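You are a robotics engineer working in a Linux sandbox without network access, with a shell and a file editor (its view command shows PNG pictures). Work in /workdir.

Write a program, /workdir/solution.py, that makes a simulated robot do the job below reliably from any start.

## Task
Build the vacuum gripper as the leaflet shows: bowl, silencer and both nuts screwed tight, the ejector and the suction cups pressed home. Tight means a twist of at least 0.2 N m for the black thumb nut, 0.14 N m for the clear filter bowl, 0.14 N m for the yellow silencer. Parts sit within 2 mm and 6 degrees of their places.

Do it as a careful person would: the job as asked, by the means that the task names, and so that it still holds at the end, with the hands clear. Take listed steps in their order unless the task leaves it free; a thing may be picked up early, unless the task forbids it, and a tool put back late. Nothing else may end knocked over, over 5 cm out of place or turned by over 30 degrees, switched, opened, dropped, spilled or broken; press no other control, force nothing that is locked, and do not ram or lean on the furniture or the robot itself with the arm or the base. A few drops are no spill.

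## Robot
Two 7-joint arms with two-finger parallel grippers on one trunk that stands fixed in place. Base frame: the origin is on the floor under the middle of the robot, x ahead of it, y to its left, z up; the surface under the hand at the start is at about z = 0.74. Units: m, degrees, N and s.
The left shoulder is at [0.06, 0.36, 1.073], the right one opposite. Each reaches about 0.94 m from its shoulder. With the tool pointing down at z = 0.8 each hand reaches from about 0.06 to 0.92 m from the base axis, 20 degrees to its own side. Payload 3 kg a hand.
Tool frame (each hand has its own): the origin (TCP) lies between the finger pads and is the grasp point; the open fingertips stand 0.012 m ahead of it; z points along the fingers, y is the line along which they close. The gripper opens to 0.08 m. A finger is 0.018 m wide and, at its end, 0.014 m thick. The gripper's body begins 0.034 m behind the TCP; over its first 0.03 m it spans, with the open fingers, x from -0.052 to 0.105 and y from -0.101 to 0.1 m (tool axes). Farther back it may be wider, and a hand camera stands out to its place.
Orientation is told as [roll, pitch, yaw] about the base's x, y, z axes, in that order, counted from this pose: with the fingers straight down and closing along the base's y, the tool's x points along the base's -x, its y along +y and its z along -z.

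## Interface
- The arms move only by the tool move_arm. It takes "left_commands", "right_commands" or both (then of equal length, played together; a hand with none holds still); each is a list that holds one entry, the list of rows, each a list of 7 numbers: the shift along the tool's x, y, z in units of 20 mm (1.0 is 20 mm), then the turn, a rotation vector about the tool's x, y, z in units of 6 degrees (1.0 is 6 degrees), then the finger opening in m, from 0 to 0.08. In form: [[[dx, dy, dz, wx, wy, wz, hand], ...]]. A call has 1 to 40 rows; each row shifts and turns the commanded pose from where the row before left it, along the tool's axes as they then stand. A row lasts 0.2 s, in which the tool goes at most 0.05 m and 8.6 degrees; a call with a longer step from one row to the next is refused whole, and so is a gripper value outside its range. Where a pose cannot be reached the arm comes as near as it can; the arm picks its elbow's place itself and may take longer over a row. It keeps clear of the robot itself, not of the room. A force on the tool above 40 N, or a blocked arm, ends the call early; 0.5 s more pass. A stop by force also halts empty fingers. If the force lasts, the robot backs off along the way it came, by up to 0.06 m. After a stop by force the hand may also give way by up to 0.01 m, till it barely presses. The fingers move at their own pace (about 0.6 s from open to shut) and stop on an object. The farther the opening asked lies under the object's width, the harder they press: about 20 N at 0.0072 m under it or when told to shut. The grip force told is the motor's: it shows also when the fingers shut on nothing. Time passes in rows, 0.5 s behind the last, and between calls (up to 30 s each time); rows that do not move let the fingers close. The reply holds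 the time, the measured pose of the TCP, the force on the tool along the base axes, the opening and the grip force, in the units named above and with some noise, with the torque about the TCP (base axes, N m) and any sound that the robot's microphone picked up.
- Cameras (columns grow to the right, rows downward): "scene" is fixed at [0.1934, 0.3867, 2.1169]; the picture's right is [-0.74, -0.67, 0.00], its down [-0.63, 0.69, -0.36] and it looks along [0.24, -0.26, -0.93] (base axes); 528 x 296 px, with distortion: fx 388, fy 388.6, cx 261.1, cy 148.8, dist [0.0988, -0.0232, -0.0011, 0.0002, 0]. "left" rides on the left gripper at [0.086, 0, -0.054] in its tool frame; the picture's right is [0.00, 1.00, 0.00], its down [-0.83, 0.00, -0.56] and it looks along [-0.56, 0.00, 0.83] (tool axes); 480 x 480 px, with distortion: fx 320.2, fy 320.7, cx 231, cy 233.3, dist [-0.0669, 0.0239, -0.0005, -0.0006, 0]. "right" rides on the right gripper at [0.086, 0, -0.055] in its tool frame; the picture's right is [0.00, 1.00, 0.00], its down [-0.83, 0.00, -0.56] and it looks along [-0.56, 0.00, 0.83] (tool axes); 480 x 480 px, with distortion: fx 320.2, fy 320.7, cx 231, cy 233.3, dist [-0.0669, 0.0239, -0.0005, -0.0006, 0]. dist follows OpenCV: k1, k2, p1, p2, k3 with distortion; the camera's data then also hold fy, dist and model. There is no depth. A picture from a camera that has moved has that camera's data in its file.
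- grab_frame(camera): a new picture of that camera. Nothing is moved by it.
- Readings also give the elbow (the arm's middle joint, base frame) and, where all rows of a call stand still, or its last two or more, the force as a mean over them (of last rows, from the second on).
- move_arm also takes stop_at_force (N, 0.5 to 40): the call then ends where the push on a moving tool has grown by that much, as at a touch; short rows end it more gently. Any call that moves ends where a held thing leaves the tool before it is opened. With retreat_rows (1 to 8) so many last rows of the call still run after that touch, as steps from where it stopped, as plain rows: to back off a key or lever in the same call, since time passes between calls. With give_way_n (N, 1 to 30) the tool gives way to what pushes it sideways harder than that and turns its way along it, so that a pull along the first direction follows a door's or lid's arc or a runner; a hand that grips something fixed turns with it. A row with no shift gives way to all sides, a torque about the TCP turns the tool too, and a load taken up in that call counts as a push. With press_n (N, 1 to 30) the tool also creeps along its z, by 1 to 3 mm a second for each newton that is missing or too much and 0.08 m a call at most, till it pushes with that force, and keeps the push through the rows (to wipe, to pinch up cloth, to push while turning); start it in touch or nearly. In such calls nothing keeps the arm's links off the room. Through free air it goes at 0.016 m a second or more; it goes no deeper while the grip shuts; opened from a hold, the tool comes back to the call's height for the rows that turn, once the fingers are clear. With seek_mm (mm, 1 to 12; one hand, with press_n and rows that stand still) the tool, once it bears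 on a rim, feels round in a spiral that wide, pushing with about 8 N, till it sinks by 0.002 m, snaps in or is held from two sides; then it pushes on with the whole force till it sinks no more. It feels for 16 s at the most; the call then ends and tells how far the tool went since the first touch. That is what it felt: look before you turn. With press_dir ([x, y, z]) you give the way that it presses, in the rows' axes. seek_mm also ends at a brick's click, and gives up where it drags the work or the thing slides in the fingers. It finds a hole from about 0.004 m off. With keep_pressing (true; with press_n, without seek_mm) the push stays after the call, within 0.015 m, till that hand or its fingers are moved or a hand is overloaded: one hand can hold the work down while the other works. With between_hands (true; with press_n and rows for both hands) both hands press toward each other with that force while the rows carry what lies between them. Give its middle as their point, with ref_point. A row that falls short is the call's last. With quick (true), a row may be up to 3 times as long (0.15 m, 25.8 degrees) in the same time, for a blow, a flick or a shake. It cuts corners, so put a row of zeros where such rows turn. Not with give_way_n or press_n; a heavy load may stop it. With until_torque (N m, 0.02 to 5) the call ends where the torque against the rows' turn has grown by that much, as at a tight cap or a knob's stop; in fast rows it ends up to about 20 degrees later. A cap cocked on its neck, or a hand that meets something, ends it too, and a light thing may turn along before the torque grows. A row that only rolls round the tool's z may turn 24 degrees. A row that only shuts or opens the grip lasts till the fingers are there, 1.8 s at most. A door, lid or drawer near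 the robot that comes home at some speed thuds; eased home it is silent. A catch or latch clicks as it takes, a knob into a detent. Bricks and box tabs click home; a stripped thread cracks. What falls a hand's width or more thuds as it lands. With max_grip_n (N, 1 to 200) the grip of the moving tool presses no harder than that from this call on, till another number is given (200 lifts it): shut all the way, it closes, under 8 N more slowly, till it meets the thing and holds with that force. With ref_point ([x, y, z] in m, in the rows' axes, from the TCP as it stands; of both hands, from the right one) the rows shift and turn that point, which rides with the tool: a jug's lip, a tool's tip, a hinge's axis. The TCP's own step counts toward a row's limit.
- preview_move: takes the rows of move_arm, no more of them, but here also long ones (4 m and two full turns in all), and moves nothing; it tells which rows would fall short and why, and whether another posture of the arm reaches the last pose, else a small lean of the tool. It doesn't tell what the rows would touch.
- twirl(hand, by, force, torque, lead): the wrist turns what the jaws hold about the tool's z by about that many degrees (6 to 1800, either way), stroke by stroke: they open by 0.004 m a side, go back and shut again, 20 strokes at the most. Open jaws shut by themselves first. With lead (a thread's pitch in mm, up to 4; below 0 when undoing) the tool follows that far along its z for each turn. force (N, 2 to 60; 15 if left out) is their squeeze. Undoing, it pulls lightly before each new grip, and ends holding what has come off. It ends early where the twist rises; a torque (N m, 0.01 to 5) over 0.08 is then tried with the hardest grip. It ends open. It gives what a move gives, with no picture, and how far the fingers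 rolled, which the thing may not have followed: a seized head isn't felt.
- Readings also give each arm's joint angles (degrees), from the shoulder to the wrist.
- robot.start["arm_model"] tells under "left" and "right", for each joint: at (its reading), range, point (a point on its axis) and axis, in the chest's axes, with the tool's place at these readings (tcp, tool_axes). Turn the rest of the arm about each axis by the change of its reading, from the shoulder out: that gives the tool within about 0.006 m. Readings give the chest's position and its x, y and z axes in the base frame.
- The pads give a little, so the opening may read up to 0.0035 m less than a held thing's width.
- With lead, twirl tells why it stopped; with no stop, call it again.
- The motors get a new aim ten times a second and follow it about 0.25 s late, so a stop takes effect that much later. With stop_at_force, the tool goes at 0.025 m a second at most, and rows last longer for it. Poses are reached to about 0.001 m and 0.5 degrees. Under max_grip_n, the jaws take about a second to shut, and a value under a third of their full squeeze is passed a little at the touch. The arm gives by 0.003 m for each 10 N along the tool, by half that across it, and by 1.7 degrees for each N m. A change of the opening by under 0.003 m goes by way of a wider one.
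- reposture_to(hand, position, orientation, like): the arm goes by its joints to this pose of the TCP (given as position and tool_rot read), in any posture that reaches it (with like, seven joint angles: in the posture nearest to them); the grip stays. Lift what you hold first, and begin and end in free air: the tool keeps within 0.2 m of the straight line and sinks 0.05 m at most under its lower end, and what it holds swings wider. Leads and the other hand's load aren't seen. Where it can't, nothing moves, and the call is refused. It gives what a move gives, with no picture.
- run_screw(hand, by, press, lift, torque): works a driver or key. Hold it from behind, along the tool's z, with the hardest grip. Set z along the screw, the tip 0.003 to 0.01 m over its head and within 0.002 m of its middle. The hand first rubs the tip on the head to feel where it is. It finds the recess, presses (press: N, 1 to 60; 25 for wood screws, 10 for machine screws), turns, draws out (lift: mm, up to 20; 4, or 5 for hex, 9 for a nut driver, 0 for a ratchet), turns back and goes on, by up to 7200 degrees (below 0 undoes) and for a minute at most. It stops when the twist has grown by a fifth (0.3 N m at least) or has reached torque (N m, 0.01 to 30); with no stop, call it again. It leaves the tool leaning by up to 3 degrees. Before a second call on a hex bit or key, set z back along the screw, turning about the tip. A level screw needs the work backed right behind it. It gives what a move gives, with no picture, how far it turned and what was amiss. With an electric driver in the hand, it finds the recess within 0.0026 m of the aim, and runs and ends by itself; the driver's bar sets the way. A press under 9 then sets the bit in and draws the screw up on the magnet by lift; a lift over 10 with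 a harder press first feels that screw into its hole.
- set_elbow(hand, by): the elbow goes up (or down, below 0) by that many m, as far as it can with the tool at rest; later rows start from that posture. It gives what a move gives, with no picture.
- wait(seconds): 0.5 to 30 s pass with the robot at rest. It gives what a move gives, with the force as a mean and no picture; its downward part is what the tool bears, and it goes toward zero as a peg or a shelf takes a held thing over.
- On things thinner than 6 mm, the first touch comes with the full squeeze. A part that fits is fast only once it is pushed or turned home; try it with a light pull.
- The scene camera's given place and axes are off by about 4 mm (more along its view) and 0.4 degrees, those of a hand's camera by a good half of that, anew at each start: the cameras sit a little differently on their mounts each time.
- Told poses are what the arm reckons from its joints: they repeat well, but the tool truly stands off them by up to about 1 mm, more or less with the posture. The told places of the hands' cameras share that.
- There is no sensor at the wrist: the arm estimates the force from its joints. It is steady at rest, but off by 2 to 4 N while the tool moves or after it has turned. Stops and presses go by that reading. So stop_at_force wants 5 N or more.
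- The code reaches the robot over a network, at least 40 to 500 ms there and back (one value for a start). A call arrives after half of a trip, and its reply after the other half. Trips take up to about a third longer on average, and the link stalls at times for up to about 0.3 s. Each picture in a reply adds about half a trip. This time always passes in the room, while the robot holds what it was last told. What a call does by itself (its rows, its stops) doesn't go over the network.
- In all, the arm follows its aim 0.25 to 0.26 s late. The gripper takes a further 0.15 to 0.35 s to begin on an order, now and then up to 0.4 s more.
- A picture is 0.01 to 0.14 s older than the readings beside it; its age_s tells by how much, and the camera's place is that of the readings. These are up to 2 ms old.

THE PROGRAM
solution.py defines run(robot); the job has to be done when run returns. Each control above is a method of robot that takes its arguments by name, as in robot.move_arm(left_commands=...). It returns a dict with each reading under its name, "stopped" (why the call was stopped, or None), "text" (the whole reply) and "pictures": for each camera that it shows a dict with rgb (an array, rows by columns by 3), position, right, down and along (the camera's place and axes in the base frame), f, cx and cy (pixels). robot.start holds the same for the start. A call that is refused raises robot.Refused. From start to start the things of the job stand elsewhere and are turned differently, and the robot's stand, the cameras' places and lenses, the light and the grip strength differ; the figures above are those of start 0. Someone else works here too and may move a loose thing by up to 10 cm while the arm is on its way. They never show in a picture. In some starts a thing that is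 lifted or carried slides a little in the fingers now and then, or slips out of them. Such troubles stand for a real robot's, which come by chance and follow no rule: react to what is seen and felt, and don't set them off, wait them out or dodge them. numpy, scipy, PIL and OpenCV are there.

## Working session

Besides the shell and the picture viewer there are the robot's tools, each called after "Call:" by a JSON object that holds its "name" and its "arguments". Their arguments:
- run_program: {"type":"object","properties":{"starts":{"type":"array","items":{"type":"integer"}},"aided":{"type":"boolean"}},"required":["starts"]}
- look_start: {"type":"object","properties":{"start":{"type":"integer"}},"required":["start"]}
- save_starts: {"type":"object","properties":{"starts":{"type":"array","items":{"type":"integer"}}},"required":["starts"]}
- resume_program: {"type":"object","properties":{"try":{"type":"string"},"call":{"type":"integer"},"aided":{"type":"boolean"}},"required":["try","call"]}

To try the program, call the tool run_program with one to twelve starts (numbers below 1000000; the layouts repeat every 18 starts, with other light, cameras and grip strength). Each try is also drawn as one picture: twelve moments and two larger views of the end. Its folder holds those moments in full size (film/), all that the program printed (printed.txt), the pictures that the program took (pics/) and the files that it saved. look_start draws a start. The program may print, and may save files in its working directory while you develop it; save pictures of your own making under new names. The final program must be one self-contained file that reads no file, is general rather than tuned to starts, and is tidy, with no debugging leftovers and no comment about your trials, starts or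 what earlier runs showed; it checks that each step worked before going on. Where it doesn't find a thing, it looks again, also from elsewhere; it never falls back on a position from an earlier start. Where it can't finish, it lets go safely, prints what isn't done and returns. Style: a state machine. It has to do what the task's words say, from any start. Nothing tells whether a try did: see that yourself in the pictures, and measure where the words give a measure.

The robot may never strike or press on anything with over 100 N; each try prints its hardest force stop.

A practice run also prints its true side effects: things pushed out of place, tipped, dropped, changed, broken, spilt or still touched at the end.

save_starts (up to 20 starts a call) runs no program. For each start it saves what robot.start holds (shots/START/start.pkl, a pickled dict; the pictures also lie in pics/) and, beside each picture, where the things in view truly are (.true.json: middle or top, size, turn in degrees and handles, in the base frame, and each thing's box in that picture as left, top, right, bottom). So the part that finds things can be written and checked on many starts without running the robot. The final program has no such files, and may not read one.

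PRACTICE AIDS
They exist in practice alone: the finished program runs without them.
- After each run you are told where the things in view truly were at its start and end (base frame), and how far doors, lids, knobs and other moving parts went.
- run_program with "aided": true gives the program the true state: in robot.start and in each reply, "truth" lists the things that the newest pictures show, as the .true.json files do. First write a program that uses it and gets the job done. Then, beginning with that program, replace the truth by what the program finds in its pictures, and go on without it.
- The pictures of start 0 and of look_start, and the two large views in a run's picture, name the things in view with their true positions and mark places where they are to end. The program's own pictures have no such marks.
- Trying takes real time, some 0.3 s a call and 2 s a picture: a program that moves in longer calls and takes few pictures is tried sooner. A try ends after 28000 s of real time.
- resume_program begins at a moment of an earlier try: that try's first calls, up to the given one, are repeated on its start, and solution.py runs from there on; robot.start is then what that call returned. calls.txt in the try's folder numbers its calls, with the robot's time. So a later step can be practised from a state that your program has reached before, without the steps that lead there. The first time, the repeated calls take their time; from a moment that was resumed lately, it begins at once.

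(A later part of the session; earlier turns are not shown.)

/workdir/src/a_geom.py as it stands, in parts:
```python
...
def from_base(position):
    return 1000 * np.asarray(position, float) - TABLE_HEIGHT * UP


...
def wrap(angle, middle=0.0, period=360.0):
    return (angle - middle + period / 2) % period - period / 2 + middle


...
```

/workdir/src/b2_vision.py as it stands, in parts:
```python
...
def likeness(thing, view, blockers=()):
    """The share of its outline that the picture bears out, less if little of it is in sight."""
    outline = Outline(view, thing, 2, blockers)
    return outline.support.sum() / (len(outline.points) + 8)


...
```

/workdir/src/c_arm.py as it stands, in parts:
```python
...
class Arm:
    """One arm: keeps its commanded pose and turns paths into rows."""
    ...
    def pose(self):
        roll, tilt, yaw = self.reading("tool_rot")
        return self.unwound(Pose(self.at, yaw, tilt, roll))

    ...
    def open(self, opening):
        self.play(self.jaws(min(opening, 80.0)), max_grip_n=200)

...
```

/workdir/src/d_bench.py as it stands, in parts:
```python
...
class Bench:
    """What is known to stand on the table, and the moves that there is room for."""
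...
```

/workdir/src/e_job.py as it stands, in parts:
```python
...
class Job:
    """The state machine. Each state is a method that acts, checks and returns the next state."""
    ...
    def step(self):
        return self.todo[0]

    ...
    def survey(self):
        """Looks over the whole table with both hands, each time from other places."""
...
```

View /workdir/view/a.png

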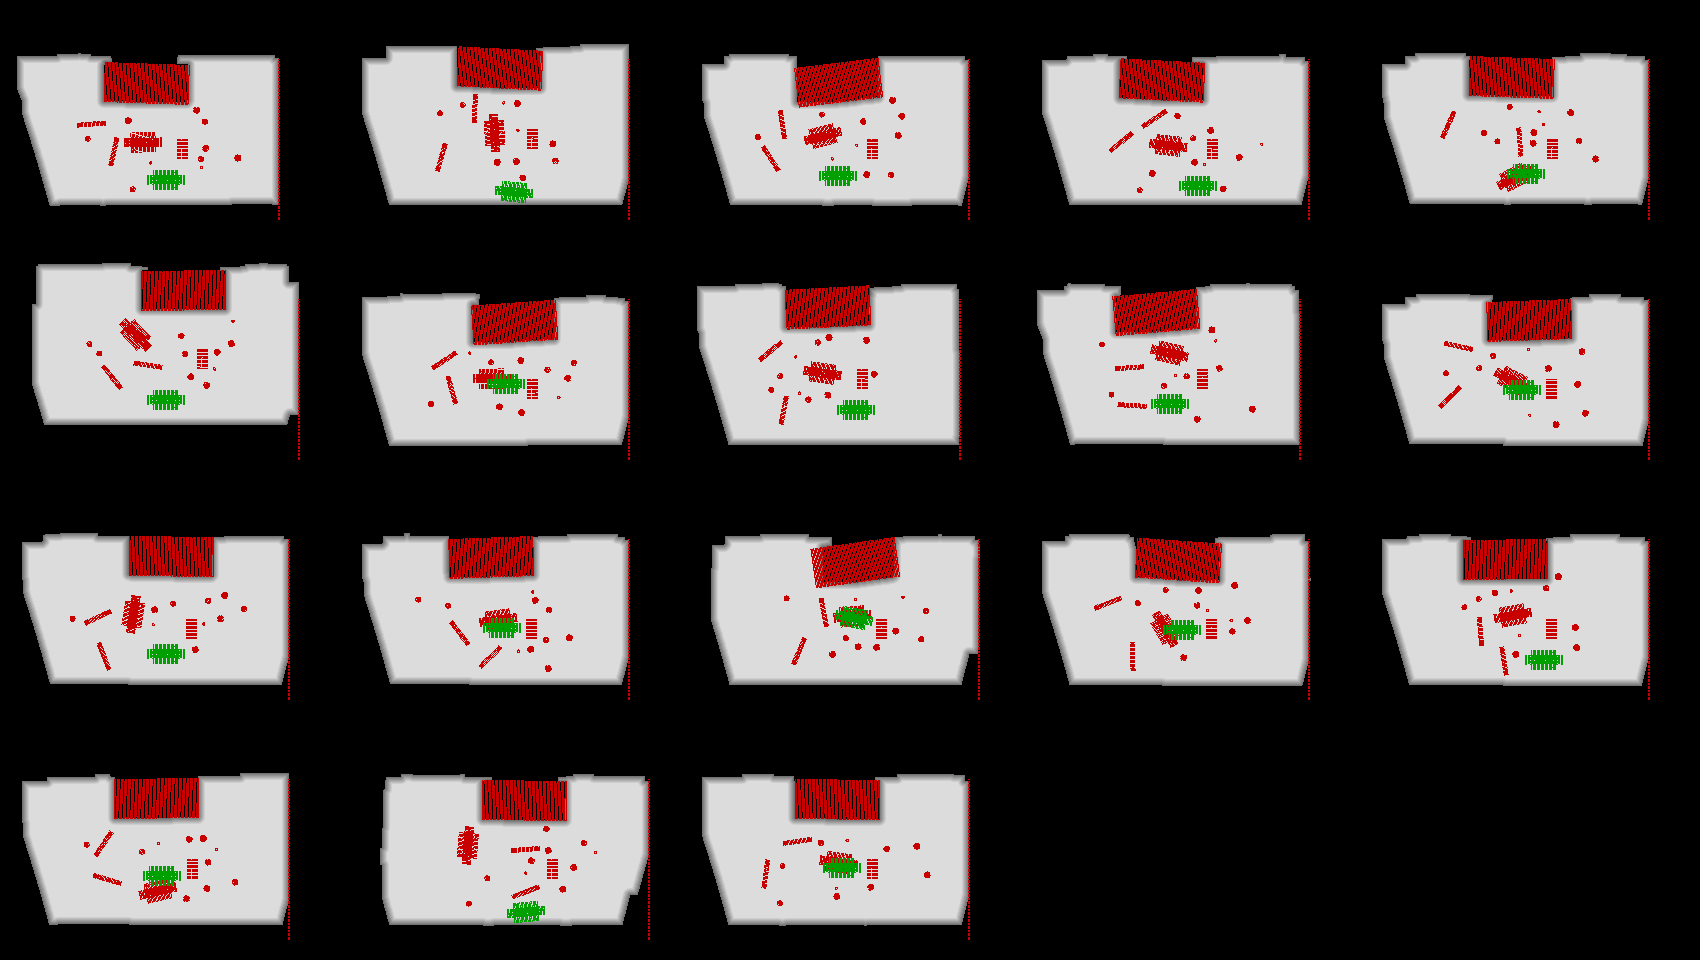

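```bash
cd /workdir; df -h . | tail -1; du -sh runs; cat > dev/wrap.py <<'E'


# ======== development wrapper
import pickle, time, traceback
np.set_printoptions(suppress=True, precision=1, linewidth=250)
_N = {'body':'body','filter element':'element','filter bowl':'bowl','ejector':'ejector','silencer':'silencer','cross bar':'bar','thumb nut':'nut','suction cup':'cup'}
class Spy:
    def __init__(s, r): s.r=r; s.start=r.start; s.Refused=r.Refused; s.n=0; s.truth=[]; s.t=0; s.f=open('calls.log','w'); s.job=None; s.state=''; s.pics=0
    def __getattr__(s, name):
        def call(**k):
            try: o=getattr(s.r,name)(**k)
            except s.r.Refused as e:
                print('   REFUSED',name,e); raise
            s.n+=1; s.truth=o.get('truth',s.truth); s.t=o.get('t',s.t)
            if name=='grab_frame': s.pic=o['pictures'][k['camera']]; return o
            if name=='preview_move': return o
            side=k.get('hand') or ('left' if 'left_commands' in k else 'right')
            opts={a:b for a,b in k.items() if 'commands' not in a}
            extra={a:b for a,b in o.items() if not a.startswith(('left_','right_','chest','stopped')) and a not in('text','t','truth','pictures') and 'allow' not in a}
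            at=from_base(o[side+'_position'])
            line='%d %.1f %s %s %s n%d %s at%s rot%s F%s Tz%s w%.1f g%.0f j%s %s %s %s'%(s.n,s.t,s.state,name[:4],side[0],len(k.get(side+'_commands',[[]])[0]),opts or '',at,o[side+'_tool_rot'],o[side+'_ft_force'],o[side+'_torque'][2],o[side+'_gripper_width']*1000,o[side+'_gripper_force'],np.int32(o[side+'_joint angles']),extra or '',(o['stopped'] or '')[:150],s.rel(at))
            print(line,file=s.f,flush=True)
            if extra and not (list(extra)==['heard'] and extra['heard']=='snap'): print('   NOTE',s.n,s.t,s.state,str(extra)[:300])
            return o
        return call
    def near(s,name,at): return min((t for t in s.truth if name in t['name']),key=lambda t:np.linalg.norm(from_base(t['centre'])-at),default=None)
    def rel(s,at):
        if not s.job or not s.job.todo: return ''
        t=s.near(_N[s.job.step.kind.name] if s.job.placed else 'body',at); B=s.near('body',at); x=''
        if t: x+='| part-tcp%s foot %.0f yaw %d tilt %d'%(from_base(t['centre'])-at,t['foot_top_z'][0]*1000-740,t['yaw'],t['tilt'])
        if B: x+=' body%s %d'%(from_base(B['centre'])[:2],B['yaw'])
        return x
def _state(name):
    f=getattr(Job,name)
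    def g(self,*a):
        SPY.state=name; c=time.process_time(); n=SPY.n
        try: pickle.dump({k:v for k,v in self.__dict__.items()},open('job_%04d_%s.pkl'%(n,name),'wb')) if name in SAVE else 0
        except Exception as e: print('nosave',e)
        try: return f(self,*a)
        finally:
            print('%4d %6.1f %-10s %-8s %s foot %s w%.1f cpu%.1f %s'%(n,SPY.t,name[:10],_N[self.step.kind.name] if self.todo else '',self.arm.side[0],None if self.foot is None else round(self.foot,1),self.arm.width,time.process_time()-c,SPY.rel(self.arm.at) if name!='check' else ''),flush=True)
    g.__name__=name; setattr(Job,name,g)
Arm.__getstate__=lambda s:{k:({a:b for a,b in v.items() if a!='pictures'} if k=='reply' else v) for k,v in s.__dict__.items() if k!='robot'}
_look=Arm.look
def look(self):
    v=_look(self); j=SPY.job; d=dict(SPY.pic); d['rgb']=cv2.imencode('.png',np.asarray(d['rgb']))[1]
    P=lambda p:None if p is None else (p.at,p.yaw,p.tilt)
    d.update(truth=SPY.truth,side=self.side,mount=self.mount,read={k:x for k,x in self.reply.items() if k not in('pictures','truth','arm_model')},hold=P(j.hold),work=P(j.bench.work and j.bench.work.pose),step=len(STEPS)-len(j.todo),mounted=[STEPS.index(m) for m in j.mounted],loose=[(t.kind.name,P(t.pose)) for t in j.bench.loose])
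    pickle.dump(d,open('v%04d_%s.pkl'%(SPY.n,SPY.state),'wb')); return v
Arm.look=look
_spot=Bench.spot
def spot(self,thing,view,blockers=()):
    try: r=_spot(self,thing,view,blockers); return r
    finally:
        t=SPY.near(_N[thing.kind.name],thing.middle)
        print('        spot %s L%.2f z%.1f'%(_N[thing.kind.name],likeness(thing,view,blockers),thing.pose.at[2]),'err',t and (thing.pose.at-from_base(t['centre']))[:2] if not thing.pose.tilt else t and (thing.middle-from_base(t['centre'])),t and t['tilt'])
Bench.spot=spot
_wig=Job.wiggle
def wiggle(self,r): print('        wiggle',r,'at foot %.1f'%self.foot,SPY.rel(self.arm.at)); return _wig(self,r)
Job.wiggle=wiggle
SAVE=()
def run(robot):
    global SPY, STEPS
    if not SCREW:
        STEPS=tuple(replace(s,seat=s.rest,pitch=0) if s.pitch else s for s in STEPS)
    for n in STATES: _state(n)
    SPY=Spy(robot); job=SPY.job=Job(SPY)
    if SKIP:
        rec=Job.recover
        def recover(self):
            r=rec(self)
            if self.setbacks>=3 and self.placed: print('SKIPPED',self.step.kind.name); self.todo.pop(0); self.setbacks=0
            return r
        Job.recover=recover
    try:
        job.run()
        if FINAL:
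            job.survey(); print('final',job.bench.work.pose,[(t.kind.name,t.pose.at) for t in job.bench.loose])
    except Exception: traceback.print_exc(file=__import__('sys').stdout)
    print('\n'*2500)
STATES='survey place_body calibrate_cameras fetch aim insert press release steady run_down tighten check take_again recover finish'.split()
SCREW=True; SKIP=False; FINAL=False
E
cat > dev/build.sh <<'E'
# usage: build.sh "extra python"   (no argument: the final program)
cd /workdir; cat src/a_geom.py src/b1_things.py src/b2_vision.py src/c_arm.py src/d_bench.py src/e_job.py > solution.py
if [ -n "$1" ]; then cat dev/wrap.py >> solution.py; echo "$1" >> solution.py; fi
python -m py_compile solution.py; wc -l solution.py
E
sh dev/build.sh "SCREW=False; SKIP=True; FINAL=True"
```

```text
/dev/vda        252G  2.2G   80G   3% /
717M	runs
1318 solution.py
```

Call:
{"name": "run_program", "arguments": {"starts": [54,55,56,57], "aided": true}}

```text
start 54: the program ran to its end; ended at 1555 s after 790 calls; force stops 0; side effects: none; picture: runs/020_start54/film.png
truly, at the start (base frame, m): silver gripper body middle [0.589, 0.185, 0.766], turned -89.0 degrees; red cross bar middle [0.542, 0.331, 0.753], turned 78.0 degrees; red cross bar middle [0.679, 0.443, 0.753], turned -176.0 degrees; white filter element middle [0.485, 0.147, 0.764], turned 67.0 degrees; black thumb nut middle [0.606, 0.461, 0.748], turned 112.0 degrees; black thumb nut middle [0.354, 0.236, 0.748], turned -39.0 degrees; blue suction cup middle [0.508, -0.289, 0.752], turned 179.0 degrees; blue suction cup middle [0.696, 0.26, 0.752], turned -85.0 degrees; blue suction cup middle [0.747, -0.082, 0.752], turned 41.0 degrees; blue suction cup middle [0.557, -0.127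, 0.752], turned -106.0 degrees; red ejector cartridge middle [0.463, -0.108, 0.764], turned 88.0 degrees; clear filter bowl middle [0.503, -0.104, 0.758], turned -110.0 degrees; yellow silencer middle [0.69, -0.124, 0.763], turned -147.0 degrees; black cartridge stand middle [0.555, -0.01, 0.749], turned -90.0 degrees; leaflet middle [0.881, 0.168, 0.873], turned -92.0 degrees
truly, at the end (base frame, m): silver gripper body middle [0.401, 0.07, 0.766], turned -90.0 degrees; red cross bar middle [0.4, 0.146, 0.783], turned -90.0 degrees; red cross bar middle [0.401, -0.006, 0.783], turned 90.0 degrees; black thumb nut middle [0.402, -0.006, 0.794], turned -102.0 degrees; black thumb nut middle [0.401, 0.146, 0.794], turned -70.0 degrees; blue suction cup middle [0.342, 0.146, 0.8], turned 120.0 degrees; blue suction cup middle [0.458, 0.146, 0.8], turned -130.0 degrees; blue suction cup middle [0.747, -0.082, 0.752], turned 41.0 degrees; blue suction cup middle [0.494, -0.184, 0.752], turned -79.0 degrees; clear filter bowl middle [0.401, 0.094, 0.793], turned -23.0 degrees; yellow silencer middle [0.402, 0.046, 0.798], turned -96.0 degrees; black cartridge stand middle [0.555, -0.01, 0.749], turned -90.0 degrees

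start 55: the program ran to its end; ended at 1450 s after 871 calls; force stops 1, the hardest at 40 N; side effects: none; picture: runs/020_start55/film.png
truly, at the start (base frame, m): silver gripper body middle [0.635, 0.129, 0.766], turned 3.0 degrees; red cross bar middle [0.756, 0.227, 0.753], turned -93.0 degrees; red cross bar middle [0.513, 0.394, 0.753], turned 74.0 degrees; white filter element middle [0.786, 0.084, 0.764], turned 85.0 degrees; black thumb nut middle [0.775, 0.286, 0.748], turned 32.0 degrees; black thumb nut middle [0.733, 0.4, 0.748], turned -91.0 degrees; blue suction cup middle [0.489, 0.114, 0.752], turned 147.0 degrees; blue suction cup middle [0.784, 0.013, 0.752], turned 123.0 degrees; blue suction cup middle [0.494, 0.018, 0.752], turned 107.0 degrees; blue suction cup middle [0.581, -0.164, 0.752], turned -161.0 degrees; red ejector cartridge middle [0.648, 0.011, 0.764], turned 79.0 degrees; clear filter bowl middle [0.411, -0.013, 0.758], turned 45.0 degrees; yellow silencer middle [0.496, -0.178, 0.763], turned -173.0 degrees; black cartridge stand middle [0.605, -0.06, 0.749], turned -90.0 degrees; leaflet middle [0.951, 0.102, 0.873], turned -93.0 degrees
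truly, at the end (base frame, m): silver gripper body middle [0.338, 0.047, 0.766], turned -88.0 degrees; red cross bar middle [0.342, -0.028, 0.783], turned 92.0 degrees; red cross bar middle [0.335, 0.123, 0.783], turned -88.0 degrees; black thumb nut middle [0.341, -0.028, 0.794], turned 176.0 degrees; black thumb nut middle [0.335, 0.123, 0.794], turned -156.0 degrees; blue suction cup middle [0.393, 0.126, 0.799], turned 95.0 degrees; blue suction cup middle [0.784, 0.013, 0.752], turned 123.0 degrees; blue suction cup middle [0.284, -0.031, 0.8], turned 176.0 degrees; blue suction cup middle [0.53, -0.102, 0.752], turned -149.0 degrees; clear filter bowl middle [0.337, 0.071, 0.793], turned -3.0 degrees; yellow silencer middle [0.339, 0.024, 0.798], turned -111.0 degrees; black cartridge stand middle [0.605, -0.06, 0.749], turned -90.0 degrees

start 56: the program ran to its end; ended at 1093 s after 692 calls; force stops 0; side effects: none; picture: runs/020_start56/film.png
truly, at the start (base frame, m): silver gripper body middle [0.619, 0.185, 0.766], turned 105.0 degrees; red cross bar middle [0.677, 0.388, 0.753], turned -82.0 degrees; red cross bar middle [0.506, 0.446, 0.753], turned 122.0 degrees; white filter element middle [0.505, 0.139, 0.764], turned -74.0 degrees; black thumb nut middle [0.727, 0.19, 0.748], turned -55.0 degrees; black thumb nut middle [0.615, 0.511, 0.748], turned -97.0 degrees; blue suction cup middle [0.72, -0.208, 0.752], turned -73.0 degrees; blue suction cup middle [0.622, -0.19, 0.752], turned -36.0 degrees; blue suction cup middle [0.798, -0.163, 0.752], turned 96.0 degrees; blue suction cup middle [0.427, -0.032, 0.752], turned -62.0 degrees; red ejector cartridge middle [0.574, 0.018, 0.764], turned -170.0 degrees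; clear filter bowl middle [0.425, -0.154, 0.758], turned 134.0 degrees; yellow silencer middle [0.692, -0.015, 0.763], turned -98.0 degrees; black cartridge stand middle [0.555, -0.06, 0.749], turned -90.0 degrees
truly, at the end (base frame, m): silver gripper body middle [0.421, 0.11, 0.766], turned 90.0 degrees; red cross bar middle [0.42, 0.186, 0.783], turned -90.0 degrees; red cross bar middle [0.422, 0.034, 0.783], turned 90.0 degrees; white filter element middle [0.421, 0.086, 0.776], turned -106.0 degrees; black thumb nut middle [0.42, 0.186, 0.794], turned -118.0 degrees; black thumb nut middle [0.421, 0.034, 0.794], turned -43.0 degrees; blue suction cup middle [0.364, 0.034, 0.799], turned -34.0 degrees; blue suction cup middle [0.48, 0.034, 0.799], turned 31.0 degrees; blue suction cup middle [0.478, 0.186, 0.8], turned -94.0 degrees; blue suction cup middle [0.427, -0.032, 0.752], turned -62.0 degrees; clear filter bowl middle [0.421, 0.086, 0.793], turned 172.0 degrees; yellow silencer middle [0.42, 0.134, 0.798], turned -41.0 degrees; black cartridge stand middle [0.555, -0.06, 0.749], turned -90.0 degrees

start 57: the program ran to its end; ended at 1594 s after 1003 calls; force stops 0; side effects: none; picture: runs/020_start57/film.png
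truly, at the start (base frame, m): silver gripper body middle [0.573, 0.159, 0.766], turned -97.0 degrees; red cross bar middle [0.706, 0.228, 0.753], turned -146.0 degrees; red cross bar middle [0.591, 0.394, 0.753], turned -142.0 degrees; white filter element middle [0.476, -0.023, 0.764], turned -41.0 degrees; black thumb nut middle [0.349, 0.302, 0.748], turned 142.0 degrees; black thumb nut middle [0.608, 0.034, 0.748], turned -89.0 degrees; blue suction cup middle [0.433, 0.239, 0.752], turned 12.0 degrees; blue suction cup middle [0.648, -0.053, 0.752], turned 82.0 degrees; blue suction cup middle [0.49, 0.027, 0.752], turned 99.0 degrees; blue suction cup middle [0.514, -0.195, 0.752], turned 47.0 degrees; red ejector cartridge middle [0.579, -0.307, 0.764], turned -128.0 degrees; clear filter bowl middle [0.357, -0.116, 0.758], turned -19.0 degrees; yellow silencer middle [0.721, 0.113, 0.763], turned 172.0 degrees; black cartridge stand middle [0.555, -0.06, 0.749], turned -90.0 degrees
truly, at the end (base frame, m): silver gripper body middle [0.374, 0.012, 0.766], turned -90.0 degrees; red cross bar middle [0.374, -0.064, 0.783], turned -91.0 degrees; red cross bar middle [0.373, 0.088, 0.783], turned 90.0 degrees; black thumb nut middle [0.349, 0.302, 0.748], turned 142.0 degrees; black thumb nut middle [0.374, 0.088, 0.794], turned -129.0 degrees; blue suction cup middle [0.315, 0.088, 0.799], turned -33.0 degrees; blue suction cup middle [0.316, -0.063, 0.799], turned 129.0 degrees; blue suction cup middle [0.438, -0.044, 0.755], turned -59.0 degrees; blue suction cup middle [0.431, 0.088, 0.8], turned -143.0 degrees; clear filter bowl middle [0.374, 0.036, 0.793], turned 36.0 degrees; yellow silencer middle [0.374, -0.012, 0.798], turned 127.0 degrees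; black cartridge stand middle [0.555, -0.06, 0.749], turned -90.0 degrees
```

```bash
cd /workdir; grep -v '^$' runs/020_start54/printed.txt | cut -c1-150 | head -130; for s in 55 56 57; do echo == $s; grep -E "Setback|SKIP|not home|Trace|NOTE|REFUSED" runs/020_start$s/printed.txt | cut -c1-170 | uniq -c | head -30; done
```

```text
   NOTE 2 3.6 survey {'right hand out of reach, approached as far as the arm can': 'row 1'}
   NOTE 16 29.6 survey {'left hand out of reach, approached as far as the arm can': 'row 1'}
   0   49.3 survey     element  l foot None w80.1 cpu2.2 | part-tcp[ 248.2 -254.4 -253.6] foot 0 yaw -89 tilt 0 body[589. 185.] -89
   NOTE 30 56.3 place_body {'right hand out of reach, approached as far as the arm can': 'row 1'}
        spot body L0.78 z-0.6 err [-0.4 -0.6] 0
  28   83.1 place_body element  l foot None w55.9 cpu1.1 | part-tcp[83.7 77.9  2.9] foot 0 yaw 67 tilt 0 body[401.  70.] -90
        spot body L0.81 z-0.4 err [-0.1 -0.4] 0
   NOTE 51 105.1 calibrate_cameras {'left hand out of reach, approached as far as the arm can': 'row 1'}
        spot body L0.82 z0.2 err [0.3 0.7] 0
  43  119.1 calibrate_ element  l foot None w55.9 cpu0.6 | part-tcp[ 147.5 -292.7 -254.7] foot 0 yaw 67 tilt 0 body[401.  70.] -90
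   NOTE 59 127.4 fetch {'right hand out of reach, approached as far as the arm can': 'row 1'}
        spot element L0.87 z-0.1 err [ 0.3 -0.1] 0
  57  138.9 fetch      element  l foot None w10.9 cpu0.1 | part-tcp[  0.5   0.1 -19.4] foot 0 yaw 67 tilt 0 body[401.  70.] -90
        spot body L0.79 z-0.4 err [-0.   0.4] 0
  65  142.8 aim        element  l foot None w10.9 cpu0.1 | part-tcp[ -0.2  -0.2 -19.2] foot 92 yaw 26 tilt 0 body[401.  70.] -90
  67  155.0 insert     element  l foot 12.0 w10.9 cpu0.0 | part-tcp[ -0.2   0.  -19.4] foot 12 yaw 26 tilt 0 body[401.  70.] -90
  72  159.6 release    element  l foot 12.0 w20.9 cpu0.0 | part-tcp[ -0.1  -0.3 -68.1] foot 12 yaw 27 tilt 0 body[401.  70.] -90
        spot body L0.79 z-0.5 err [0.1 0.3] 0
  75  171.3 check      bowl     l foot 12.2 w5.8 cpu0.2 
   NOTE 83 177.0 fetch {'left hand out of reach, approached as far as the arm can': 'row 1'}
        spot bowl L0.85 z0.2 err [0.4 0. ] 0
  81  193.8 fetch      bowl     r foot 12.2 w25.7 cpu0.2 | part-tcp[ -0.8  -0.7 -13.1] foot 0 yaw -110 tilt 0 body[401.  70.] -90
        spot body L0.81 z-0.1 err [0.1 0.8] 0
  93  199.0 aim        bowl     r foot 12.2 w25.7 cpu0.1 | part-tcp[  0.3  -0.1 -13.4] foot 92 yaw -23 tilt 0 body[401.  70.] -90
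        wiggle 1.0 at foot 37.3 | part-tcp[  0.4  -0.3 -13.4] foot 37 yaw -23 tilt 0 body[401.  70.] -90
  95  214.5 insert     bowl     r foot 34.5 w25.5 cpu0.0 | part-tcp[ -0.3  -0.2 -12.6] foot 35 yaw -23 tilt 0 body[401.  71.] -90
 101  219.9 release    bowl     r foot 34.5 w35.5 cpu0.0 | part-tcp[  0.4  -0.2 -52. ] foot 35 yaw -23 tilt 0 body[401.  71.] -90
        spot body L0.80 z-0.2 err [0.7 0.4] 0
 104  231.4 check      ejector  r foot 35.3 w13.4 cpu0.2 
        spot ejector L0.89 z-0.1 err [0.4 0.1] 0
 110  243.0 fetch      ejector  r foot 35.3 w10.9 cpu0.1 | part-tcp[ -0.3  -0.2 -20.1] foot 0 yaw 88 tilt 0 body[401.  71.] -90
        spot body L0.80 z-0.2 err [0.3 0.2] 0
 116  246.8 aim        ejector  r foot 35.3 w10.9 cpu0.1 | part-tcp[  0.6  -0.6 -19.7] foot 92 yaw 131 tilt 0 body[401.  71.] -90
 118  257.2 insert     ejector  r foot 16.4 w11.1 cpu0.0 | part-tcp[ -0.5  -0.2 -19.5] foot 17 yaw 129 tilt 0 body[401.  71.] -90
 122  265.3 press      ejector  r foot 16.4 w11.1 cpu0.0 | part-tcp[ -0.5  -0.1 -19.7] foot 12 yaw 129 tilt 0 body[401.  71.] -90
 129  269.9 release    ejector  r foot 16.4 w21.1 cpu0.0 | part-tcp[ -0.3  -0.4 -69.2] foot 12 yaw 129 tilt 0 body[401.  71.] -90
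        spot body L0.79 z-0.1 err [0.5 0.1] 0
 132  281.7 check      silencer r foot 12.3 w6.1 cpu0.2 
        spot silencer L0.91 z0.3 err [0.9 0.9] 0
 138  299.5 fetch      silencer r foot 12.3 w25.3 cpu0.1 | part-tcp[ -0.7  -1.3 -17.2] foot 0 yaw -147 tilt 0 body[401.  71.] -90
        spot body L0.82 z0.1 err [0.6 0.2] 0
 148  304.1 aim        silencer r foot 12.3 w25.3 cpu0.1 | part-tcp[  0.4  -0.9 -17.5] foot 91 yaw -96 tilt 0 body[401.  71.] -90
        wiggle 1.0 at foot 36.4 | part-tcp[  0.1  -0.9 -16.6] foot 37 yaw -96 tilt 0 body[402.  70.] -90
 150  324.8 insert     silencer r foot 34.4 w25.3 cpu0.0 | part-tcp[  0.4  -1.  -16.6] foot 35 yaw -96 tilt 0 body[402.  70.] -90
 160  329.0 release    silencer r foot 34.4 w35.4 cpu0.0 | part-tcp[  1.1  -1.3 -46.3] foot 35 yaw -96 tilt 0 body[402.  70.] -90
        spot body L0.61 z-0.2 err [0.2 1. ] 0
 163  340.5 check      bar      r foot 35.1 w13.4 cpu0.2 
   NOTE 171 346.3 fetch {'right hand out of reach, approached as far as the arm can': 'row 1'}
        spot bar L0.93 z-0.0 err [-0.4 -0.1] 0
 169  363.2 fetch      bar      l foot 35.1 w19.6 cpu0.1 | part-tcp[-34.7   7.3  -2.6] foot 0 yaw 77 tilt 0 body[402.  70.] -90
        spot body L0.63 z-0.2 err [0.3 1. ] 0
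 181  370.4 aim        bar      l foot 35.1 w19.6 cpu0.1 | part-tcp[35.4  0.1 -2.3] foot 91 yaw -90 tilt 0 body[402.  70.] -90
 183  386.1 insert     bar      l foot 30.0 w19.6 cpu0.0 | part-tcp[34.9  0.6 -2.7] foot 30 yaw -90 tilt 0 body[402.  71.] -90
 191  389.6 release    bar      l foot 30.0 w28.6 cpu0.0 | part-tcp[ 34.6   0.  -61.4] foot 30 yaw -90 tilt 0 body[402.  71.] -90
        spot body L0.60 z-0.2 err [0.4 0.1] 0
 193  405.6 check      bar      l foot 30.6 w10.5 cpu0.1 
        spot bar L0.93 z-0.1 err [-0.4  0.4] 0
 199  419.9 fetch      bar      l foot 30.6 w19.6 cpu0.1 | part-tcp[-2.5 34.7 -1.8] foot 0 yaw -176 tilt 0 body[402.  71.] -90
        spot body L0.68 z-0.3 err [-0.2 -0.4] 0
 206  425.6 aim        bar      l foot 30.6 w19.6 cpu0.1 | part-tcp[34.7  0.4 -3. ] foot 86 yaw 91 tilt 3 body[402.  71.] -90
        wiggle 1.0 at foot 32.6 | part-tcp[34.8 -0.2 -3.3] foot 28 yaw 90 tilt 2 body[402.  70.] -90
 208  443.3 insert     bar      l foot 30.3 w19.6 cpu0.0 | part-tcp[35.2 -0.3 -1. ] foot 30 yaw 90 tilt 0 body[402.  70.] -90
 216  447.1 release    bar      l foot 30.3 w29.6 cpu0.0 | part-tcp[ 35.2  -0.2 -61.9] foot 30 yaw 91 tilt 0 body[402.  70.] -90
        spot body L0.65 z-0.5 err [-0.4  0.7] 0
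 218  458.9 check      nut      l foot 30.6 w10.5 cpu0.1 
        spot nut L0.86 z-0.3 err [-0.5  0.2] 0
 224  477.7 fetch      nut      l foot 30.6 w24.1 cpu0.2 | part-tcp[-0.2 -0.9 -7.2] foot 0 yaw -39 tilt 0 body[402.  70.] -90
        spot body L0.86 z-1.2 err [ 0.  -0.2] 0
 233  483.1 aim        nut      l foot 30.6 w24.1 cpu0.1 | part-tcp[ 0.1 -0.6 -6.4] foot 92 yaw -70 tilt 0 body[402.  70.] -90
 235  496.6 insert     nut      l foot 45.8 w24.1 cpu0.0 | part-tcp[ 0.3 -0.9 -7. ] foot 46 yaw -70 tilt 0 body[402.  69.] -89
 243  501.4 release    nut      l foot 45.8 w33.2 cpu0.0 | part-tcp[  0.6  -0.1 -50.7] foot 46 yaw -70 tilt 0 body[402.  69.] -89
        spot body L0.78 z-1.1 err [-0.1  0.1] 0
 246  511.9 check      nut      l foot 46.4 w12.2 cpu0.2 
        spot nut L0.75 z-0.2 err [-0.8  0.6] 0
 252  527.3 fetch      nut      l foot 46.4 w24.1 cpu0.2 | part-tcp[ 1.  -0.6 -6.3] foot 0 yaw 112 tilt 0 body[402.  69.] -89
        spot body L0.74 z-1.1 err [-0.9  1.2] 0
 260  535.6 aim        nut      l foot 46.4 w24.1 cpu0.1 | part-tcp[-0.3  0.6 -6.3] foot 92 yaw -103 tilt 0 body[402.  69.] -89
 262  547.6 insert     nut      l foot 46.1 w24.1 cpu0.0 | part-tcp[-0.5  0.7 -6.4] foot 46 yaw -103 tilt 0 body[401.  70.] -90
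 269  550.9 release    nut      l foot 46.1 w33.2 cpu0.0 | part-tcp[ -0.7  -0.6 -50.7] foot 46 yaw -103 tilt 0 body[401.  70.] -90
        spot body L0.71 z-1.2 err [-0.1  0.8] 0
 271  560.6 check      cup      l foot 46.1 w12.2 cpu0.2 
   NOTE 279 570.2 fetch {'left hand out of reach, approached as far as the arm can': 'row 1'}
        spot cup L0.70 z-0.1 err [0.4 0.3] 0
 277  586.6 fetch      cup      r foot 46.1 w25.7 cpu0.3 | part-tcp[-0.3  0.2 -3.7] foot 0 yaw 179 tilt 3 body[401.  70.] -90
        spot body L0.79 z-1.2 err [0.6 0.1] 0
 289  592.1 aim        cup      r foot 46.1 w25.5 cpu0.2 | part-tcp[-0.5 -0.7 -4.2] foot 92 yaw 123 tilt 3 body[401.  70.] -90
 291  605.1 insert     cup      r foot 51.5 w25.5 cpu0.0 | part-tcp[-0.4 -0.5 -4.2] foot 52 yaw 123 tilt 2 body[401.  70.] -90
 299  610.8 press      cup      r foot 51.5 w25.5 cpu0.0 | part-tcp[ 0.2 -0.6 -4.2] foot 44 yaw 123 tilt 2 body[401.  70.] -90
 304  615.2 release    cup      r foot 51.5 w37.6 cpu0.0 | part-tcp[  1.8  -0.3 -45.1] foot 48 yaw 121 tilt 0 body[401.  70.] -90
        spot body L0.75 z-1.5 err [ 0.6 -0. ] 0
 307  626.0 check      cup      r foot 43.3 w14.5 cpu0.2 
Setback in check: the suction cup is not on the work
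 313  632.2 recover    cup      r foot 43.3 w24.5 cpu0.0 | part-tcp[  2.2  -0.2 -80. ] foot 48 yaw 121 tilt 0 body[401.  70.] -90
   NOTE 319 638.2 survey {'right hand out of reach, approached as far as the arm can': 'row 1'}
   NOTE 333 668.2 survey {'left hand out of reach, approached as far as the arm can': 'row 1'}
 317  689.8 survey     cup      r foot 43.3 w79.7 cpu1.4 | part-tcp[  27.4  156.3 -270.4] foot 0 yaw -106 tilt 0 body[401.  70.] -90
        spot cup L0.71 z-0.2 err [-0.1  0.3] 0
 345  709.2 fetch      cup      r foot 43.3 w0.0 cpu0.3 | part-tcp[-62.7 -58.2  -4.5] foot -12 yaw -79 tilt 69 body[401.  70.] -90
Setback in fetch: the suction cup is not in the fingers
 355  716.3 recover    cup      r foot 43.3 w10.0 cpu0.0 | part-tcp[ -62.3  -57.6 -127.1] foot -12 yaw -79 tilt 69 body[401.  70.] -90
   NOTE 361 720.9 survey {'right hand out of reach, approached as far as the arm can': 'row 1'}
   NOTE 375 749.3 survey {'left hand out of reach, approached as far as the arm can': 'row 1'}
 359  771.0 survey     cup      r foot 43.3 w79.7 cpu1.5 | part-tcp[ -36.4  152.6 -270. ] foot -12 yaw -79 tilt 69 body[401.  70.] -90
        spot cup L0.19 z-0.0 err [0.5 0.2] 69
 387  776.8 fetch      cup      r foot 43.3 w43.7 cpu0.3 | part-tcp[ -1.1   0.4 -73.5] foot -12 yaw -79 tilt 69 body[401.  70.] -90
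Setback in fetch: the suction cup is not where it was
 389  783.4 recover    cup      r foot 43.3 w53.7 cpu0.0 | part-tcp[  -1.     0.6 -127.9] foot -12 yaw -79 tilt 69 body[401.  70.] -90
SKIPPED suction cup
   NOTE 395 788.0 survey {'right hand out of reach, approached as far as the arm can': 'row 1'}
   NOTE 409 815.3 survey {'left hand out of reach, approached as far as the arm can': 'row 1'}
 393  836.5 survey     cup      r foot 43.3 w79.7 cpu1.5 | part-tcp[ -80.9  126.6 -270. ] foot -12 yaw -79 tilt 69 body[401.  70.] -90
        spot cup L0.12 z0.1 err [2.6 2.3] 69
 421  842.2 fetch      cup      r foot 43.3 w43.7 cpu0.3 | part-tcp[ -2.1  -2.7 -73.5] foot -12 yaw -79 tilt 69 body[401.  70.] -90
Setback in fetch: the suction cup is not where it was
 423  848.5 recover    cup      r foot 43.3 w53.7 cpu0.0 | part-tcp[  -2.5   -1.9 -128.2] foot -12 yaw -79 tilt 69 body[401.  70.] -90
   NOTE 429 853.1 survey {'right hand out of reach, approached as far as the arm can': 'row 1'}
   NOTE 443 882.6 survey {'left hand out of reach, approached as far as the arm can': 'row 1'}
 427  904.2 survey     cup      r foot 43.3 w79.7 cpu1.5 | part-tcp[ -36.4  100.9 -268.9] foot -12 yaw -79 tilt 69 body[401.  70.] -90
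   NOTE 457 910.1 fetch {'right hand out of reach, approached as far as the arm can': 'row 1'}
        spot cup L0.72 z-0.5 err [ 0.3 -0.3] 0
 455  926.4 fetch      cup      l foot 43.3 w25.7 cpu0.3 | part-tcp[-0.3 -0.7 -4.1] foot 1 yaw -85 tilt 1 body[401.  70.] -90
        spot body L0.78 z-1.1 err [ 0.6 -0.8] 0
 466  930.8 aim        cup      l foot 43.3 w25.5 cpu0.2 | part-tcp[ 0.2  0.2 -4.4] foot 93 yaw -145 tilt 1 body[401.  70.] -90
 468  943.6 insert     cup      l foot 50.6 w25.2 cpu0.0 | part-tcp[ 0.1  0.7 -3.7] foot 52 yaw -129 tilt 2 body[401.  70.] -90
 476  949.4 press      cup      l foot 50.6 w25.2 cpu0.0 | part-tcp[-0.1  0.8 -3.5] foot 44 yaw -129 tilt 2 body[401.  70.] -90
 481  953.9 release    cup      l foot 50.6 w37.1 cpu0.0 | part-tcp[ -2.6   0.  -45.1] foot 48 yaw -129 tilt 0 body[401.  70.] -90
        spot body L0.71 z-1.4 err [ 0.7 -0.5] 0
 484  965.1 check      cup      l foot 43.0 w14.1 cpu0.2 
Setback in check: the suction cup is not on the work
 490  970.9 recover    cup      l foot 43.0 w24.1 cpu0.0 | part-tcp[ -2.6  -0.1 -79.5] foot 48 yaw -130 tilt 0 body[401.  70.] -90
== 55
      1    NOTE 2 3.1 survey {'right hand out of reach, approached as far as the arm can': 'row 1'}
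      1    NOTE 16 25.0 survey {'left hand out of reach, approached as far as the arm can': 'row 1'}
      1    NOTE 30 48.0 place_body {'right hand out of reach, approached as far as the arm can': 'row 1'}
      1    NOTE 48 87.7 calibrate_cameras {'left hand out of reach, approached as far as the arm can': 'row 1'}
      1    NOTE 56 106.5 fetch {'right hand out of reach, approached as far as the arm can': 'row 1'}
      1    NOTE 100 177.2 insert {'stops so far': '1, the hardest at 40 N'}
      1 Setback in insert: stopped in row 21 (left hand): the force on the tool passed its limit at 40 N (the readings are from after the stop); the commanded pose is now the mea
      1    NOTE 101 179.8 recover {'stops so far': '1, the hardest at 40 N'}
      1    NOTE 102 182.4 recover {'stops so far': '1, the hardest at 40 N'}
      1    NOTE 103 183.7 recover {'stops so far': '1, the hardest at 40 N'}
      1    NOTE 104 186.2 recover {'stops so far': '1, the hardest at 40 N'}
      1    NOTE 105 187.4 recover {'stops so far': '1, the hardest at 40 N'}
      1    NOTE 106 188.3 recover {'stops so far': '1, the hardest at 40 N'}
      1    NOTE 107 193.9 survey {'stops so far': '1, the hardest at 40 N'}
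      1    NOTE 109 197.6 survey {'stops so far': '1, the hardest at 40 N'}
      1    NOTE 111 200.4 survey {'stops so far': '1, the hardest at 40 N'}
      1    NOTE 113 203.6 survey {'stops so far': '1, the hardest at 40 N'}
      1    NOTE 115 207.0 survey {'stops so far': '1, the hardest at 40 N'}
      1    NOTE 117 210.5 survey {'stops so far': '1, the hardest at 40 N'}
      1    NOTE 119 212.9 survey {'stops so far': '1, the hardest at 40 N'}
      1    NOTE 120 214.1 survey {'left hand out of reach, approached as far as the arm can': 'row 1', 'stops so far': '1, the hardest at 40 N'}
      1    NOTE 121 217.2 survey {'stops so far': '1, the hardest at 40 N'}
      1    NOTE 123 220.4 survey {'stops so far': '1, the hardest at 40 N'}
      1    NOTE 125 223.3 survey {'stops so far': '1, the hardest at 40 N'}
      1    NOTE 127 226.1 survey {'stops so far': '1, the hardest at 40 N'}
      1    NOTE 129 229.4 survey {'stops so far': '1, the hardest at 40 N'}
      1    NOTE 131 232.0 survey {'stops so far': '1, the hardest at 40 N'}
      1    NOTE 133 235.4 fetch {'stops so far': '1, the hardest at 40 N'}
      1    NOTE 134 236.4 fetch {'right hand out of reach, approached as far as the arm can': 'row 1', 'stops so far': '1, the hardest at 40 N'}
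      1    NOTE 135 241.1 fetch {'stops so far': '1, the hardest at 40 N'}
== 56
      1    NOTE 2 3.3 survey {'right hand out of reach, approached as far as the arm can': 'row 1'}
      1    NOTE 16 24.1 survey {'left hand out of reach, approached as far as the arm can': 'row 1'}
      1    NOTE 30 45.2 place_body {'right hand out of reach, approached as far as the arm can': 'row 1'}
      1    NOTE 49 84.1 calibrate_cameras {'left hand out of reach, approached as far as the arm can': 'row 1'}
      1    NOTE 57 103.0 fetch {'right hand out of reach, approached as far as the arm can': 'row 1'}
      1    NOTE 81 143.6 fetch {'left hand out of reach, approached as far as the arm can': 'row 1'}
      1 Setback in fetch: the filter bowl is not where it was
      1    NOTE 89 155.7 survey {'right hand out of reach, approached as far as the arm can': 'row 1'}
      1    NOTE 103 178.6 survey {'left hand out of reach, approached as far as the arm can': 'row 1'}
      1    NOTE 144 242.3 fetch {'right hand out of reach, approached as far as the arm can': 'row 1'}
      1    NOTE 176 290.5 fetch {'left hand out of reach, approached as far as the arm can': 'row 1'}
      1    NOTE 202 335.3 fetch {'right hand out of reach, approached as far as the arm can': 'row 1'}
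      1    NOTE 311 504.8 fetch {'left hand out of reach, approached as far as the arm can': 'row 1'}
      1 Setback in check: the suction cup is not on the work
      1    NOTE 346 553.0 survey {'right hand out of reach, approached as far as the arm can': 'row 1'}
      1    NOTE 360 575.4 survey {'left hand out of reach, approached as far as the arm can': 'row 1'}
      1 Setback in insert: the suction cup touched too early
      1    NOTE 394 633.9 survey {'right hand out of reach, approached as far as the arm can': 'row 1'}
      1    NOTE 408 656.8 survey {'left hand out of reach, approached as far as the arm can': 'row 1'}
      1 Setback in insert: the suction cup touched too early
      1 SKIPPED suction cup
      1    NOTE 442 713.0 survey {'right hand out of reach, approached as far as the arm can': 'row 1'}
      1    NOTE 456 735.6 survey {'left hand out of reach, approached as far as the arm can': 'row 1'}
      1 Setback in check: the suction cup is not on the work
      1    NOTE 505 804.6 survey {'right hand out of reach, approached as far as the arm can': 'row 1'}
      1    NOTE 519 826.7 survey {'left hand out of reach, approached as far as the arm can': 'row 1'}
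      1 Setback in insert: the suction cup touched too early
      1    NOTE 550 883.8 survey {'right hand out of reach, approached as far as the arm can': 'row 1'}
      1    NOTE 564 906.9 survey {'left hand out of reach, approached as far as the arm can': 'row 1'}
      1 Setback in insert: the suction cup touched too early
== 57
      1    NOTE 2 3.2 survey {'right hand out of reach, approached as far as the arm can': 'row 1'}
      1    NOTE 16 22.4 survey {'left hand out of reach, approached as far as the arm can': 'row 1'}
      1    NOTE 30 45.0 place_body {'right hand out of reach, approached as far as the arm can': 'row 1'}
      1    NOTE 51 84.7 calibrate_cameras {'left hand out of reach, approached as far as the arm can': 'row 1'}
      1 Setback in fetch: the filter bowl is not where it was
      1    NOTE 88 145.9 survey {'right hand out of reach, approached as far as the arm can': 'row 1'}
      1    NOTE 102 167.2 survey {'left hand out of reach, approached as far as the arm can': 'row 1'}
      1    NOTE 180 280.5 fetch {'right hand out of reach, approached as far as the arm can': 'row 1'}
      1    NOTE 280 452.7 fetch {'left hand out of reach, approached as far as the arm can': 'row 1'}
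      1    NOTE 281 457.2 fetch {'right hand out of reach, approached as far as the arm can': 'row 19 (row 19: the arm would meet the other arm; short by 0.012 m and 2.0 degrees)
      1 Setback in fetch: row 19 (row 19: the arm would meet the other arm; short by 0.012 m and 2.0 degrees)
      1    NOTE 286 465.5 survey {'right hand out of reach, approached as far as the arm can': 'row 1'}
      1    NOTE 300 488.6 survey {'left hand out of reach, approached as far as the arm can': 'row 1'}
      1    NOTE 313 510.7 fetch {'right hand out of reach, approached as far as the arm can': 'row 19 (row 19: the arm would meet the other arm; short by 0.01 m and 1.0 degrees)'
      1 Setback in fetch: row 19 (row 19: the arm would meet the other arm; short by 0.01 m and 1.0 degrees)
      1    NOTE 318 518.5 survey {'right hand out of reach, approached as far as the arm can': 'row 1'}
      1    NOTE 332 540.1 survey {'left hand out of reach, approached as far as the arm can': 'row 1'}
      1    NOTE 345 563.2 fetch {'right hand out of reach, approached as far as the arm can': 'row 21 (row 21: the arm would meet the other arm; short by 0.012 m and 2.0 degrees)
      1 Setback in fetch: row 21 (row 21: the arm would meet the other arm; short by 0.012 m and 2.0 degrees)
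      1 SKIPPED thumb nut
      1    NOTE 350 571.2 survey {'right hand out of reach, approached as far as the arm can': 'row 1'}
      1    NOTE 364 592.4 survey {'left hand out of reach, approached as far as the arm can': 'row 1'}
      1    NOTE 378 612.8 fetch {'right hand out of reach, approached as far as the arm can': 'row 1'}
      1 Setback in check: the suction cup is not on the work
      1    NOTE 426 678.8 survey {'left hand out of reach, approached as far as the arm can': 'row 1'}
      1 Setback in insert: the suction cup touched too early
      1    NOTE 460 733.7 survey {'right hand out of reach, approached as far as the arm can': 'row 1'}
      1    NOTE 474 755.8 survey {'left hand out of reach, approached as far as the arm can': 'row 1'}
      1 Setback in insert: the suction cup touched too early
      1 SKIPPED suction cup
```

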